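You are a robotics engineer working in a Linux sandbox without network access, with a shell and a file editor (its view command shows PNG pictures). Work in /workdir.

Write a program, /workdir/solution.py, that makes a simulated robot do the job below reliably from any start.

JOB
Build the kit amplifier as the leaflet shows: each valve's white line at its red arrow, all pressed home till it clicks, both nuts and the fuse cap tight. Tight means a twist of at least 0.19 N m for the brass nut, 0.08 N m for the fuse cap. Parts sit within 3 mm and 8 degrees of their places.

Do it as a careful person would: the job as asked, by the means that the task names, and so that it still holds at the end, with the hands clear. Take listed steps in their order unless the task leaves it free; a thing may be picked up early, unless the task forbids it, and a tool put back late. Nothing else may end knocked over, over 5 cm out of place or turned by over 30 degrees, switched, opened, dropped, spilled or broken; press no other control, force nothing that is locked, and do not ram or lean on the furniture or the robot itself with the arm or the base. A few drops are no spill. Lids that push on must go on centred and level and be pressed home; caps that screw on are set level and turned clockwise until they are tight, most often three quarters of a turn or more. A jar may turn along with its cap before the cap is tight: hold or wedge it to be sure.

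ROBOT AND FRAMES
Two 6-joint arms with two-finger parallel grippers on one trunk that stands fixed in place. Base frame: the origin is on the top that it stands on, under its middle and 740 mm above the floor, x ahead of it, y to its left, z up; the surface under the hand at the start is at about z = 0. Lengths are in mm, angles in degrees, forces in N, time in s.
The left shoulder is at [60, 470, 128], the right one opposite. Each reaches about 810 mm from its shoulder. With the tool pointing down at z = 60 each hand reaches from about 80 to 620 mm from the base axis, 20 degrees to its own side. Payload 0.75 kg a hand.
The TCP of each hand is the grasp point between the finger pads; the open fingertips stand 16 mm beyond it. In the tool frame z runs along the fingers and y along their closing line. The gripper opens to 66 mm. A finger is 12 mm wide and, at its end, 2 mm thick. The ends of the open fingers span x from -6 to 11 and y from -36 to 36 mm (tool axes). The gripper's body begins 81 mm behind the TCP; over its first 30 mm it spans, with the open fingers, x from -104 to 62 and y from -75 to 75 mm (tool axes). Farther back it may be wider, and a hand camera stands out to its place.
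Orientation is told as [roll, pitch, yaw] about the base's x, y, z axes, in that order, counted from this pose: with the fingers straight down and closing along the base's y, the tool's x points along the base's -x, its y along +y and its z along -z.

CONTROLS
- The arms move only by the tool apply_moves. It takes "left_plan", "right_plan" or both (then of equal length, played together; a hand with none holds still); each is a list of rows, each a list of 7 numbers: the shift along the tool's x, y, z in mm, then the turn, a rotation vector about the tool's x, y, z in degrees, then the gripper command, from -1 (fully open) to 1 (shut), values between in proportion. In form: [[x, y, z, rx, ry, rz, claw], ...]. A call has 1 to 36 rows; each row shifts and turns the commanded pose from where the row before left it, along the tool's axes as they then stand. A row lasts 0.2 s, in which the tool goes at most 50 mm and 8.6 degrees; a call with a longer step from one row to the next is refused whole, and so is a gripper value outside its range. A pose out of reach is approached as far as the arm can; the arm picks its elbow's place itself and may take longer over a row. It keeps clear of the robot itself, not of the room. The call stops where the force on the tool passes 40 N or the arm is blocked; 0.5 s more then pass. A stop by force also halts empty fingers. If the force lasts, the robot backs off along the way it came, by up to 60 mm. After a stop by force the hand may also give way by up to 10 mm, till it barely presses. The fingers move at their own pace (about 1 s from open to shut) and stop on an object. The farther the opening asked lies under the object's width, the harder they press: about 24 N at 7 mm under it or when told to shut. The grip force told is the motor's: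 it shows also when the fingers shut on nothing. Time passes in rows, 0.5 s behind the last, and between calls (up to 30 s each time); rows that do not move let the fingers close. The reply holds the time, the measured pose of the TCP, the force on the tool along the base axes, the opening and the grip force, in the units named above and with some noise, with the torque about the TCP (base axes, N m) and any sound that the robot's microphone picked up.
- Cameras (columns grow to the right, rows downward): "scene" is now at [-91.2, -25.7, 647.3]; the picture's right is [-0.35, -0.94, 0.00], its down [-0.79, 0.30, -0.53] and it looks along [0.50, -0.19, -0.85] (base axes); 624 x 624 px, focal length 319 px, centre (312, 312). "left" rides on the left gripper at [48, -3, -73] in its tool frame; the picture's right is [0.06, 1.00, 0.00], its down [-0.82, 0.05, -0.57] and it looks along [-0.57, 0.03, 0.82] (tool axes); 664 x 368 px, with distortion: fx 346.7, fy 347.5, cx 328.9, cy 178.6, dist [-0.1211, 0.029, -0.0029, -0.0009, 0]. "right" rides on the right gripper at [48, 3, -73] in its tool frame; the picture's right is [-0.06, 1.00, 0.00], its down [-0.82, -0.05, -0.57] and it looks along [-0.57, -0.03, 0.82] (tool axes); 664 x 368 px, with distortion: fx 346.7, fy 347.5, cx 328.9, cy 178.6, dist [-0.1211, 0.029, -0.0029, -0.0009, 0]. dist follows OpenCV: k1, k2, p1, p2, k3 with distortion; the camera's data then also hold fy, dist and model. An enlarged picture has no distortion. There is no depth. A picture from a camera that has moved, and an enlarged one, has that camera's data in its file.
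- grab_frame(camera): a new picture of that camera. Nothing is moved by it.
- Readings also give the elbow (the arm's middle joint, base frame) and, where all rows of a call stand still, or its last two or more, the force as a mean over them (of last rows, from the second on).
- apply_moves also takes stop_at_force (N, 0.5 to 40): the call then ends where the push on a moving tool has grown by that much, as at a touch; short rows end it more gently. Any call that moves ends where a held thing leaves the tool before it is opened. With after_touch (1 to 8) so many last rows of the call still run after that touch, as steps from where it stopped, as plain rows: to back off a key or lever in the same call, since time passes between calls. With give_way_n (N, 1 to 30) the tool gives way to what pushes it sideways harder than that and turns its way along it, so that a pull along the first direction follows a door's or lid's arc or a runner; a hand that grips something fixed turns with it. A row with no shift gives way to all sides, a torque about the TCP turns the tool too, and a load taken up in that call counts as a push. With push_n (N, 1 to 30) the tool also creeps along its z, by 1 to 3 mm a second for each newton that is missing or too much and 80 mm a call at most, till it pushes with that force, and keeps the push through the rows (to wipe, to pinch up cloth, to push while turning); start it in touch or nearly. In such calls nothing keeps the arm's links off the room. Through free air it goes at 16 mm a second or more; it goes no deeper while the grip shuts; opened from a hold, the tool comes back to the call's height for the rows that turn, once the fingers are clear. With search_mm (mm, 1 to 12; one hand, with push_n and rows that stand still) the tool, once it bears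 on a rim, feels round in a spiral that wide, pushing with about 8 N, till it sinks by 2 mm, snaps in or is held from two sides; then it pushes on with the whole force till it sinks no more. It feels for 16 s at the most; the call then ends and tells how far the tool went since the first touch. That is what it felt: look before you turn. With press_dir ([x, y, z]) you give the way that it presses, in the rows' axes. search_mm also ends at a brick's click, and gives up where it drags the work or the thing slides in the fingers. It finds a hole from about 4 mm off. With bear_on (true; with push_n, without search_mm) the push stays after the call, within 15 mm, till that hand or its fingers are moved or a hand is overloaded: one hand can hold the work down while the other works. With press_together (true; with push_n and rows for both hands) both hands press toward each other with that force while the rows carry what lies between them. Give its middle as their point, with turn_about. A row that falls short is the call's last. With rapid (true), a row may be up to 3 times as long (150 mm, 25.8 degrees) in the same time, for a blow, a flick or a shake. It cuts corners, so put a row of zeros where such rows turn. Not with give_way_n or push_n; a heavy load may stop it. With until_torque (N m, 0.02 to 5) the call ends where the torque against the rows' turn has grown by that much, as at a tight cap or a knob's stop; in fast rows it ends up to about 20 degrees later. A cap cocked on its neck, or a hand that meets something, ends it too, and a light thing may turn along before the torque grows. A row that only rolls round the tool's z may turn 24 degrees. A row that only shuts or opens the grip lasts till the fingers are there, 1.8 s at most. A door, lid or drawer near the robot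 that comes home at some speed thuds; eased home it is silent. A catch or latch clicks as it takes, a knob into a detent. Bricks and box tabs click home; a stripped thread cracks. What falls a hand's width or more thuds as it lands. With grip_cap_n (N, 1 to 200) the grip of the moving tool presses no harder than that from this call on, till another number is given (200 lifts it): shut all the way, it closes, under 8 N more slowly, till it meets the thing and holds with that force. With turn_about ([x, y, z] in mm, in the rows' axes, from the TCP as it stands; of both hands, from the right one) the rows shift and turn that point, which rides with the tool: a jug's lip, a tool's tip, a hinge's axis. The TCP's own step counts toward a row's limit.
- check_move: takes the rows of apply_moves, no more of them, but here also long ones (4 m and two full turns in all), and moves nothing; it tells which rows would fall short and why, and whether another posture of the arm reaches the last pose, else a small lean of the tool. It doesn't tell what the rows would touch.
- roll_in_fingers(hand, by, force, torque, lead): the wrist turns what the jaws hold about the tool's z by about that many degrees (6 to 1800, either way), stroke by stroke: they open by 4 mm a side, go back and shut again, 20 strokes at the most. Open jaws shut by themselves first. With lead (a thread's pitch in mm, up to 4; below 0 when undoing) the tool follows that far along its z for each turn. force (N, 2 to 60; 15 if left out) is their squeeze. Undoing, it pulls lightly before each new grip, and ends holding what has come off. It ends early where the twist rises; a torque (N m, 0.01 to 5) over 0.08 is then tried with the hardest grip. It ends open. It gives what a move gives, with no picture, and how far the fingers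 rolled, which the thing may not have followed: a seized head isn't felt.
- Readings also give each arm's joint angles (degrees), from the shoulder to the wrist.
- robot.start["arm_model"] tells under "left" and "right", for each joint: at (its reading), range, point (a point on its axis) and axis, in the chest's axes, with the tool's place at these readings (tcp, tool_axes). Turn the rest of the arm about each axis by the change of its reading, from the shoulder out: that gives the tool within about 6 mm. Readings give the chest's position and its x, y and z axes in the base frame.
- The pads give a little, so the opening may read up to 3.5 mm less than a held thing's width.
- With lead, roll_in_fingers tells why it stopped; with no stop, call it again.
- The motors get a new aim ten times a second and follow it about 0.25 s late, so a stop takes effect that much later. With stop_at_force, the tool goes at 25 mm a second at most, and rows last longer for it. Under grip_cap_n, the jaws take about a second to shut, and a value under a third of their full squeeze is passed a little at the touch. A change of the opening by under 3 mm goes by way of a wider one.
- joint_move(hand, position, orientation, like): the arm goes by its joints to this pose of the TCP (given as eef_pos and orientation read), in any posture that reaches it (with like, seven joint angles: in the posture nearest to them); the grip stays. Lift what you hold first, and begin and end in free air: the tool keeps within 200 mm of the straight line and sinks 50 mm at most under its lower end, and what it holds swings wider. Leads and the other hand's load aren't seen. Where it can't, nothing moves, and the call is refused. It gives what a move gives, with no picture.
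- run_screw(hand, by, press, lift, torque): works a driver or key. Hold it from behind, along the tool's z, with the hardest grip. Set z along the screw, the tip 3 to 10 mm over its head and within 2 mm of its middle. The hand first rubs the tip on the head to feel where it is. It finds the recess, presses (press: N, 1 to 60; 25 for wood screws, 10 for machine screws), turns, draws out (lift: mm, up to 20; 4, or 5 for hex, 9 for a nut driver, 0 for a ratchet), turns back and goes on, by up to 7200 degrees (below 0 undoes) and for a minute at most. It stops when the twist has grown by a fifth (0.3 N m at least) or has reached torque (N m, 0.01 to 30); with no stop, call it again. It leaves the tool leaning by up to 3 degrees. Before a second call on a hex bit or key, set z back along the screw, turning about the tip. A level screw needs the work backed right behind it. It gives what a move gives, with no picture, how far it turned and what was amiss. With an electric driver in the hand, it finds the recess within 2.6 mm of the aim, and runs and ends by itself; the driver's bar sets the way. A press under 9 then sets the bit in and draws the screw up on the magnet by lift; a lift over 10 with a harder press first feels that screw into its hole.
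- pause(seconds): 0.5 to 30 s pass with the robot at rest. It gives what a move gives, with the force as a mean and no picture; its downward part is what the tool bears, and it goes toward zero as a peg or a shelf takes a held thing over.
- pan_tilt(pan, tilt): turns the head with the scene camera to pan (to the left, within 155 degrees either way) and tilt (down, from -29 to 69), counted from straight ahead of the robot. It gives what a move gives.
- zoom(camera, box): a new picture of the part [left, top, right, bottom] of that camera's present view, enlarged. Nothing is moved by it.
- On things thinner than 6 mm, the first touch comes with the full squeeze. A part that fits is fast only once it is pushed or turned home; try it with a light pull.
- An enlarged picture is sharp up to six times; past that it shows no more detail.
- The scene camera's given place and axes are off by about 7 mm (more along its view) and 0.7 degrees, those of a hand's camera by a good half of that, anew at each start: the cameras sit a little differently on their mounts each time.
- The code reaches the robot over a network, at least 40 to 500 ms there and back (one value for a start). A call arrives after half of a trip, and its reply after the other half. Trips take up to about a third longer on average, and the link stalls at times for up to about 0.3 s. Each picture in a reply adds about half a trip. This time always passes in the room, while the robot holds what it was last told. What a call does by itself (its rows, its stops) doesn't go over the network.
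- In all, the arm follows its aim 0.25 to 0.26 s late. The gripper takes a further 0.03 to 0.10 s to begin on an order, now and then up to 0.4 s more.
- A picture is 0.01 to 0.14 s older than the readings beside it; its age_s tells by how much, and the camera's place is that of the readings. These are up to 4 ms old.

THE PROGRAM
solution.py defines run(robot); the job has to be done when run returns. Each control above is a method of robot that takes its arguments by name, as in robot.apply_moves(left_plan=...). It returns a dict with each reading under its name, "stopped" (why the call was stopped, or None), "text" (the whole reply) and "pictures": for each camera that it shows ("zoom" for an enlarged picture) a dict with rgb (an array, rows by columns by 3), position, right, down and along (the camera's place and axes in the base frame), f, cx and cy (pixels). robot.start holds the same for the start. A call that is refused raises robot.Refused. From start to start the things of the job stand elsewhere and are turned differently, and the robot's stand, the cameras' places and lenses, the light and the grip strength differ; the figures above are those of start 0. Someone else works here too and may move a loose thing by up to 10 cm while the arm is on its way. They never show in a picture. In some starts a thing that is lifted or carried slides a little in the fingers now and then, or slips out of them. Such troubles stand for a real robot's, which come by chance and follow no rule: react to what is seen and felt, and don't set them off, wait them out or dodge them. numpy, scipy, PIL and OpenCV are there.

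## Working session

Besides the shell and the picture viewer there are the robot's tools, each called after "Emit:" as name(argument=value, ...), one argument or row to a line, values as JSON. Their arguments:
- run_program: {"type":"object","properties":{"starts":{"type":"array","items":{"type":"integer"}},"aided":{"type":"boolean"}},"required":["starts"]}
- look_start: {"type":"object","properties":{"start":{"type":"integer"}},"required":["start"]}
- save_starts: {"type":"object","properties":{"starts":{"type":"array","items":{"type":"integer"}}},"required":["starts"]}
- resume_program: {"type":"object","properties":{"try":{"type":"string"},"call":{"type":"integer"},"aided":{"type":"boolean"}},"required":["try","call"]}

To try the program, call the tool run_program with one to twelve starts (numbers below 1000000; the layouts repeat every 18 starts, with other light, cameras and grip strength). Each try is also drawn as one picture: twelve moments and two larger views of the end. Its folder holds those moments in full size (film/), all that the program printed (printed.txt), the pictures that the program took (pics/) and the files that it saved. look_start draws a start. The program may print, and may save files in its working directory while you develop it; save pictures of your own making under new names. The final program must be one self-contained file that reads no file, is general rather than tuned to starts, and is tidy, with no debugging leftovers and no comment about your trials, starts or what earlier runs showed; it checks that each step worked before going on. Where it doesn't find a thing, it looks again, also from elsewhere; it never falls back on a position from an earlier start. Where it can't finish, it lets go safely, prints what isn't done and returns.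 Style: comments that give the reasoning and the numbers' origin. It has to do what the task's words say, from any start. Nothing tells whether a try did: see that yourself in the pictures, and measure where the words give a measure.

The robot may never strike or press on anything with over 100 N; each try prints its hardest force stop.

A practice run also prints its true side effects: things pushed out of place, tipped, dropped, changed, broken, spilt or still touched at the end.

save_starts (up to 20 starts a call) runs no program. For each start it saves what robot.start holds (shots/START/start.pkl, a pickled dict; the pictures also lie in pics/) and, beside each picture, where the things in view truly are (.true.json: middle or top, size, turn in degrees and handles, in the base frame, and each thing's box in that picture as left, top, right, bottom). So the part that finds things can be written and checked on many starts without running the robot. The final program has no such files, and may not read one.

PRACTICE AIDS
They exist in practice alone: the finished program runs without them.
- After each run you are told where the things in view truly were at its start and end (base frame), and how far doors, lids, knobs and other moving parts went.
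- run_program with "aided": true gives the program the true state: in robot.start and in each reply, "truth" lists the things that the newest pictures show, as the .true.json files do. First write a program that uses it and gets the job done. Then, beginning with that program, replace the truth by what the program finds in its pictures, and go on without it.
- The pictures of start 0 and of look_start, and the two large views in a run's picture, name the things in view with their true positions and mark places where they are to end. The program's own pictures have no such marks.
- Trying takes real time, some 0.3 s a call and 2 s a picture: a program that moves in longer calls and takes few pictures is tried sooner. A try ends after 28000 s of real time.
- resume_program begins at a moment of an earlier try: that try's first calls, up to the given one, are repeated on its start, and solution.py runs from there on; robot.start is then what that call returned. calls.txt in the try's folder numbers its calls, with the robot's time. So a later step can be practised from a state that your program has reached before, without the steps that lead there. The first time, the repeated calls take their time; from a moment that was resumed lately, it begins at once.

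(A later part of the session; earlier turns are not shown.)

```bash
cd /workdir; ls; ls src dev tmp; wc -l src/*.py
```

```text
build.py
dev
mont.py
pics
runs
shots
solution.py
src
start0
tmp
dev:
ba0.py
ba1.py
ba2.py
cam0.py
data.py
e1.py
e2.py
e3.py
e4.py
e_base.py
hooks.py
jm.py
jm2.py
kin0.py
kin1.py
lib.py
reg1.py
reg2.py
show.sh
t1.py
v.py
x0.py

src:
10_geometry.py
20_edges.py
30_chassis.py
35_parts.py
37_furniture.py
38_finding.py
40_arm.py
50_room.py

tmp:
C.pkl
D.pkl
a.png
b.png
c1.py
c2.py
c3.py
f1.py
f2.py
furn.pkl
g.pkl
k.py
k2.py
k3.py
l1.py
l2.py
m.py
m0.png
m1.png
m2.png
n.py
o.py
o1
o2
parts18.pkl
parts19.pkl
parts20.pkl
parts21.pkl
parts22.pkl
parts23.pkl
parts24.pkl
parts25.pkl
parts26.pkl
parts27.pkl
parts28.pkl
parts29.pkl
parts30.pkl
parts31.pkl
parts32.pkl
parts33.pkl
parts34.pkl
parts35.pkl
prof.py
q.py
r.py
r2.py
r3.py
sv18.pkl
sv19.pkl
sv20.pkl
sv21.pkl
sv22.pkl
sv23.pkl
sv24.pkl
sv25.pkl
sv26.pkl
sv27.pkl
sv28.pkl
sv29.pkl
sv30.pkl
sv31.pkl
sv32.pkl
sv33.pkl
sv34.pkl
sv35.pkl
  136 src/10_geometry.py
  232 src/20_edges.py
   87 src/30_chassis.py
  136 src/35_parts.py
   58 src/37_furniture.py
  185 src/38_finding.py
  309 src/40_arm.py
   73 src/50_room.py
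 1216 total
```

```bash
cd /workdir; cat src/00*.py src/10_geometry.py src/20_edges.py
```

```text
"""Builds the kit amplifier in the order of its leaflet."""
import copy

import cv2
import numpy as np
from scipy.spatial.transform import Rotation

cv2.setNumThreads(1)

# Lengths are in mm and angles in degrees. A pose is a 4 x 4 matrix; a twist is a shift and a
# rotation vector, six numbers in all.

EX, EY, EZ = np.eye(3)


class Trouble(Exception):
    """A step did not work; the caller tries again or gives the part up."""


def frame(axes=None, at=(0, 0, 0)):
    pose = np.eye(4)
    pose[:3, 3] = at
    if axes is not None:
        pose[:3, :3] = axes
    return pose


def shift(x=0, y=0, z=0):
    return frame(at=(x, y, z))


def turn(axis, degrees):
    """A turn about the x, y or z axis (0, 1, 2)."""
    i, j = (axis + 1) % 3, (axis + 2) % 3
    pose = np.eye(4)
    pose[i, i] = pose[j, j] = np.cos(np.radians(degrees))
    pose[j, i] = np.sin(np.radians(degrees))
    pose[i, j] = -pose[j, i]
    return pose


def twist(x):
    return frame(cv2.Rodrigues(np.radians(np.asarray(x[3:], float)))[0], x[:3])


def untwist(pose):
    return np.r_[pose[:3, 3], Rotation.from_matrix(pose[:3, :3]).as_rotvec(degrees=True)]


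def inverse(pose):
    return frame(pose[:3, :3].T, -pose[:3, 3] @ pose[:3, :3])


def put(pose, points):
    return np.asarray(points, float) @ pose[:3, :3].T + pose[:3, 3]


def between(a, b, share):
    return a @ twist(share * untwist(inverse(a) @ b))


def length(v):
    return np.sqrt(np.einsum("...i,...i", v, v))


def unit(v):
    return v / (length(v)[..., None] + 1e-12)


def heading(v):
    return np.degrees(np.arctan2(v[1], v[0]))


def wrap(degrees):
    return (degrees + 180) % 360 - 180


def angle(a, b):
    return np.degrees(np.arctan2(length(np.cross(a, b)), a @ b))


def lean(pose):
    """How far the z axis of a pose is off the vertical."""
    return angle(pose[:3, 2], EZ)


def derivative(function, x, step=0.01):
    at = function(x)
    return at, np.array([(function(x + d) - at) / step for d in step * np.eye(len(x))]).T


def lifted(pose, height):
    return shift(z=height) @ pose


class Solid:
    """A box (half its length and width) or a drum (its radius) on the xy plane of a pose."""

    def __init__(self, pose, height, radius=0.0, half=(0, 0)):
        self.centred = pose @ shift(z=height / 2)
        self.back = inverse(self.centred)
        self.half, self.radius = np.array([*half, height / 2]), radius
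        extent = abs(pose[:3, :3]) @ self.half + radius * length(pose[:3, :2])
        middle = put(pose, height / 2 * EZ)
        self.low, self.high = middle - extent, middle + extent

    def corners(self):
        rim = arc(0, 0, 0, 1, 24)[:, :3] * self.radius + np.sign(arc(0, 0, 0, 1, 24)[:, :3]) * self.half
        return put(self.centred, np.vstack([rim - self.half * EZ, rim + self.half * EZ]))

    def gap(self, points):
        """How far points lie outside; below zero within."""
        out = abs(put(self.back, points)) - self.half
        side = length(np.maximum(out[:, :2], 0)) + np.minimum(out[:, :2].max(1), 0) - self.radius
        out = np.stack([side, out[:, 2]], 1)
        return length(np.maximum(out, 0)) + np.minimum(out.max(1), 0)

    def hides(self, points, eye):
        start = put(self.back, points)
        way = put(self.back, eye) - start + 1e-9
        size = self.half + (self.radius, self.radius, 0)
        ends = (-size - start) / way, (size - start) / way
        enters = np.maximum(np.minimum(*ends).max(1), 0)
        leaves = np.minimum(np.maximum(*ends).min(1), 1)
        if not self.radius:
            return enters < leaves
        nearest = -(start * way)[:, :2].sum(1) / (way[:, :2] ** 2).sum(1)
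        nearest = start + np.clip(nearest, enters, leaves)[:, None] * way
        return (enters < leaves) & (length(nearest[:, :2]) < self.radius)


def unhidden(rows, eye, solids):
    """The rows whose first three numbers are a point that no solid hides."""
    for solid in solids:
        rows = rows[~solid.hides(rows[:, :3], eye)]
    return rows


# ---------------------------------------------------------------------------------------------
# Pictures, and fitting the edges of a known shape to them
# ---------------------------------------------------------------------------------------------

def stated_pose(picture):
    u, _, v = np.linalg.svd(np.array([picture["right"], picture["down"], picture["along"]]).T)
    return frame(u @ v, picture["position"])


class View:
    """A picture with the best known pose of its camera."""

    def __init__(self, picture, camera):
        self.camera = camera
        self.rgb = picture["rgb"]
        self.stated = self.pose = stated_pose(picture)
        self.focal = np.array([picture["f"], picture.get("fy", picture["f"])])
        self.centre = np.array([picture["cx"], picture["cy"]])
        self.lens = picture.get("dist")
        self.size = np.array(self.rgb.shape[1::-1])
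        # The square root evens out contrast between sunlit and shaded places; the blur takes
        # the grain and the sharpening halos out.
        self.tone = cv2.GaussianBlur(np.sqrt(self.rgb.astype(np.float32) + 8) * 16, (0, 0), 0.8)
        self.covered = np.zeros(self.rgb.shape[:2], np.uint8)
        dx, dy = (cv2.Sobel(self.tone, -1, *order, scale=1 / 8) for order in ((1, 0), (0, 1)))
        xx, xy, yy = (np.einsum("ijk,ijk->ij", a, b) for a, b in ((dx, dx), (dx, dy), (dy, dy)))
        self.slopes = np.sqrt(xx + yy)
        # The edges' doubled direction as a vector: 1 long on a clear edge, 0 on plain ground.
        # Grain gives a squared slope of about 2; an edge of 6 counts half.
        self.field = np.dstack([xx - yy, 2 * xy]) / (xx + yy + 6)[..., None]

    @property
    def eye(self):
        return self.pose[:3, 3]

    def project(self, points):
        seen = put(inverse(self.pose), points)
        # Points far outside the picture are held back, as the lens formula folds over there.
        xy = np.clip(seen[..., :2] / np.maximum(seen[..., 2:], 1.0), -2, 2)
        if self.lens is not None:
            k1, k2, p1, p2, _ = self.lens
            x, y = xy[..., 0], xy[..., 1]
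            r2 = x * x + y * y
            gain = 1 + k1 * r2 + k2 * r2 * r2
            xy = np.stack([x * gain + 2 * p1 * x * y + p2 * (r2 + 2 * x * x),
                           y * gain + p1 * (r2 + 2 * y * y) + 2 * p2 * x * y], -1)
        return xy * self.focal + self.centre

    def rays(self, pixels):
        xy = (np.asarray(pixels, float) - self.centre) / self.focal
        if self.lens is not None:
            xy = cv2.undistortPoints(xy.reshape(-1, 1, 2), np.eye(3), np.array(self.lens)
                                     ).reshape(xy.shape)
        return unit(np.concatenate([xy, np.ones_like(xy[..., :1])], -1)) @ self.pose[:3, :3].T

    def on_level(self, pixels, z):
        rays = self.rays(pixels)
        return self.eye + rays * (z - self.eye[2]) / np.minimum(rays[..., 2:], -0.05)

    def scale(self, point):
        """Pixels to the millimetre at a point."""
        return self.focal[0] / max((point - self.eye) @ self.pose[:3, 2], 1.0)

    def shows(self, pixels, border=3):
        inside = ((pixels > border) & (pixels < self.size - 1 - border)).all(-1)
        at = np.clip(pixels, 0, self.size - 1).astype(int)
        return inside & (self.covered[at[..., 1], at[..., 0]] == 0)

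    def cover(self, points):
        """Marks what a convex thing with these corners hides."""
        ahead = put(inverse(self.pose), points)[:, 2] > 5
        if ahead.sum() > 2:
            hull = cv2.convexHull(self.project(points[ahead]).round().astype(np.int32))
            cv2.fillConvexPoly(self.covered, hull, 1)

    def without(self, solids):
        """The same view with what these solids fill left out."""
        view = copy.copy(self)
        view.covered = self.covered.copy()
        for solid in solids:
            view.cover(solid.corners())
        return view

    def sample(self, pixels, image=None):
        at = np.atleast_2d(pixels).astype(np.float32)
        at = at if at.ndim == 3 else at[:, None]
        values = cv2.remap(self.tone if image is None else image, at[..., 0], at[..., 1],
                           cv2.INTER_LINEAR, borderMode=cv2.BORDER_REPLICATE)
        return values.reshape(pixels.shape[:-1] + (-1,))


# An outline is an array with a row for each sample of an edge: its place and the edge's way.

def arc(x, y, z, radius, count, start=0, end=360):
    a = np.radians(start + (np.arange(count) + 0.5) / count * (end - start))
    c, s = np.cos(a), np.sin(a)
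    return np.stack([x + radius * c, y + radius * s, z + 0 * c, -s, c, 0 * c], 1)


def stroke(a, b, count):
    a, b = np.array(a, float), np.array(b, float)
    share = (np.arange(count)[:, None] + 0.5) / count
    return np.hstack([a + share * (b - a), np.tile(unit(b - a), (count, 1))])


def moved(pose, outline):
    return np.hstack([put(pose, outline[:, :3]), outline[:, 3:] @ pose[:3, :3].T])


def in_picture(view, outline):
    """Pixels and edge normals of an outline that is given in the base frame."""
    pixels = view.project(outline[:, :3])
    along = unit(view.project(outline[:, :3] + 0.1 * outline[:, 3:]) - pixels)
    return pixels, np.stack([-along[:, 1], along[:, 0]], 1)


def nearest_edges(view, pixels, normals, reach):
    """Offset along each normal to the most likely edge within reach, and that edge's weight."""
    steps = np.arange(-reach - 1, reach + 1.01, 0.5)
    lines = pixels[:, None] + steps[:, None] * normals[:, None]
    side = normals[:, None, ::-1] * (1.2, -1.2)
    profile = (view.sample(lines + side) + view.sample(lines - side)) / 2
    slope = length(profile[:, 2:] - profile[:, :-2])
    steps, middle = steps[2:-2], slope[:, 1:-1]
    peak = (middle >= slope[:, 2:]) & (middle > slope[:, :-2])
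    # A strong edge counts no more than a clear one (slope 15), so that nearness decides.
    merit = peak * np.minimum(middle, 15) * np.exp(-0.5 * (steps / (0.6 * reach)) ** 2)
    row, best = np.arange(len(pixels)), merit.argmax(1)
    a, b, c = slope[row, best], slope[row, best + 1], slope[row, best + 2]
    offset = steps[best] + np.clip(0.25 * (a - c) / np.minimum(a - 2 * b + c, -1e-6), -0.5, 0.5)
    return offset, np.clip((b - 2) / 8, 0, 1) * (merit.max(1) > 0)


class Fit:
    """A shape's pose fitted to the edges in some views.

    outline(view, pose) gives the edges that the view should show, in the shape's own frame.
    spread is how far the pose may lie from the guess: six deviations along the shape's axes,
    or their covariance. reaches are the search widths in pixels, one for each round.
    """

    def __init__(self, views, outline, guess, spread, reaches=(5, 4, 3, 2, 2), start=None):
        spread = np.asarray(spread, float)
        prior = np.diag(spread ** -2) if spread.ndim == 1 else np.linalg.inv(spread)
        self.pose = guess if start is None else start
        for reach in reaches:
            rows = np.vstack([self.measure(v, outline(v, self.pose), reach) for v in views])
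            slopes, offsets, weights = rows[:, :6], rows[:, 6], rows[:, 7]
            drift, step = untwist(inverse(guess) @ self.pose), np.zeros(6)
            for _ in range(4):
                miss = offsets - slopes @ step
                robust = weights / (1 + (miss / (0.3 * reach)) ** 2) ** 2
                # Neighbouring samples share their errors: each counts as good to 1 pixel only.
                self.information = slopes.T @ (robust[:, None] * slopes)
                step = np.linalg.solve(self.information + prior,
                                       slopes.T @ (robust * offsets) - prior @ drift)
            self.pose = self.pose @ twist(step)
        self.covariance = np.linalg.inv(self.information + prior)
        self.count = len(rows)
        self.hits = (weights * (abs(miss) < 0.9)).sum()
        self.support = self.hits / max(self.count, 1)

    def measure(self, view, outline, reach):
        placed = moved(self.pose, outline)
        pixels, normals = in_picture(view, placed)
        keep = view.shows(pixels)
        if not keep.any():
            return np.zeros((0, 8))
        offsets, weights = nearest_edges(view, pixels[keep], normals[keep], reach)
        slopes = np.stack([((view.project(placed[keep, :3] + 0.1 * axis) - pixels[keep])
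                            * normals[keep]).sum(1) / 0.1 for axis in self.pose[:3, :3].T], 1)
        turning = np.radians(np.cross(outline[keep, :3], slopes))
        return np.column_stack([slopes, turning, offsets, weights])


def doubled(normals):
    x, y = normals.T
    return np.stack([x * x - y * y, 2 * x * y], 1).astype(np.float32)


class EdgeMap:
    """A view's edges, shrunk and blurred, for sliding outlines over them.

    An outline scores +1 on clear edges of its own direction and -1 on edges across it, so that
    a tangle of other edges gives no more than plain ground does.
    """

    MARGIN = 120

    def __init__(self, view, shrink, blur=0.6):
        self.view, self.shrink = view, shrink
        field = cv2.GaussianBlur(view.field * (view.covered == 0)[..., None], (0, 0), blur * shrink)
        scaling = np.array([[1 / shrink, 0, self.MARGIN], [0, 1 / shrink, self.MARGIN]])
        field = cv2.warpAffine(field, scaling, (view.size / shrink).astype(int) + 2 * self.MARGIN)
        # Wood grain has a direction all over, which must not pass for an edge.
        field -= cv2.GaussianBlur(field, (0, 0), 4)
        self.field = np.ascontiguousarray(field.transpose(2, 0, 1))

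    def busy(self, point, half):
        """Whether there are clear edges of all directions round a point: more than lines give."""
        scale = self.view.scale(point) / self.shrink
        x, y = self.view.project(point) / self.shrink + self.MARGIN
        x0, x1, y0, y1 = np.maximum([x, x, y, y] + half * scale * np.array([-1, 1, -1, 1]), 0).astype(int)
        slanted = self.field[1, y0:y1, x0:x1]
        return min((slanted > 0.3).sum(), (slanted < -0.3).sum()) > 3 * scale

    def best(self, outline, reach):
        """The best mean score of an outline (base frame) within reach pixels, and its shift."""
        pixels, normals = in_picture(self.view, outline)
        n = min(int(reach / self.shrink) + 1, self.MARGIN // 2)
        side, count = 2 * n + 1, len(pixels)
        windows = np.lib.stride_tricks.sliding_window_view(self.field, (side, side), (1, 2))
        x, y = np.clip(np.round(pixels / self.shrink).astype(int) + self.MARGIN - n,
                       0, np.array(windows.shape[2:0:-1]) - 1).T
        scores = doubled(normals).ravel() @ windows[[0, 1], y[:, None], x[:, None]].reshape(-1, side ** 2)
        row, column = divmod(scores.argmax(), side)
        return scores.max() / max(count, 1), np.array([column - n, row - n]) * self.shrink


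def agreement(view, outline):
    """The score of each sample of an outline (base frame) that the view shows, with a play of
    0.6 mm to either side for what the shapes leave out."""
    pixels, normals = in_picture(view, outline)
    keep = view.shows(pixels)
    if not keep.any():
        return np.zeros(0)
    play = max(0.6 * view.scale(outline[:, :3].mean(0)), 0.7)
    lines = pixels[keep, None] + np.array([-play, 0, play])[:, None] * normals[keep, None]
    scores = (view.sample(lines, view.field) * doubled(normals[keep])[:, None]).sum(2)
    return (scores.max(1) + scores.mean(1)) / 2cat: 'src/00*.py': No such file or directory
```

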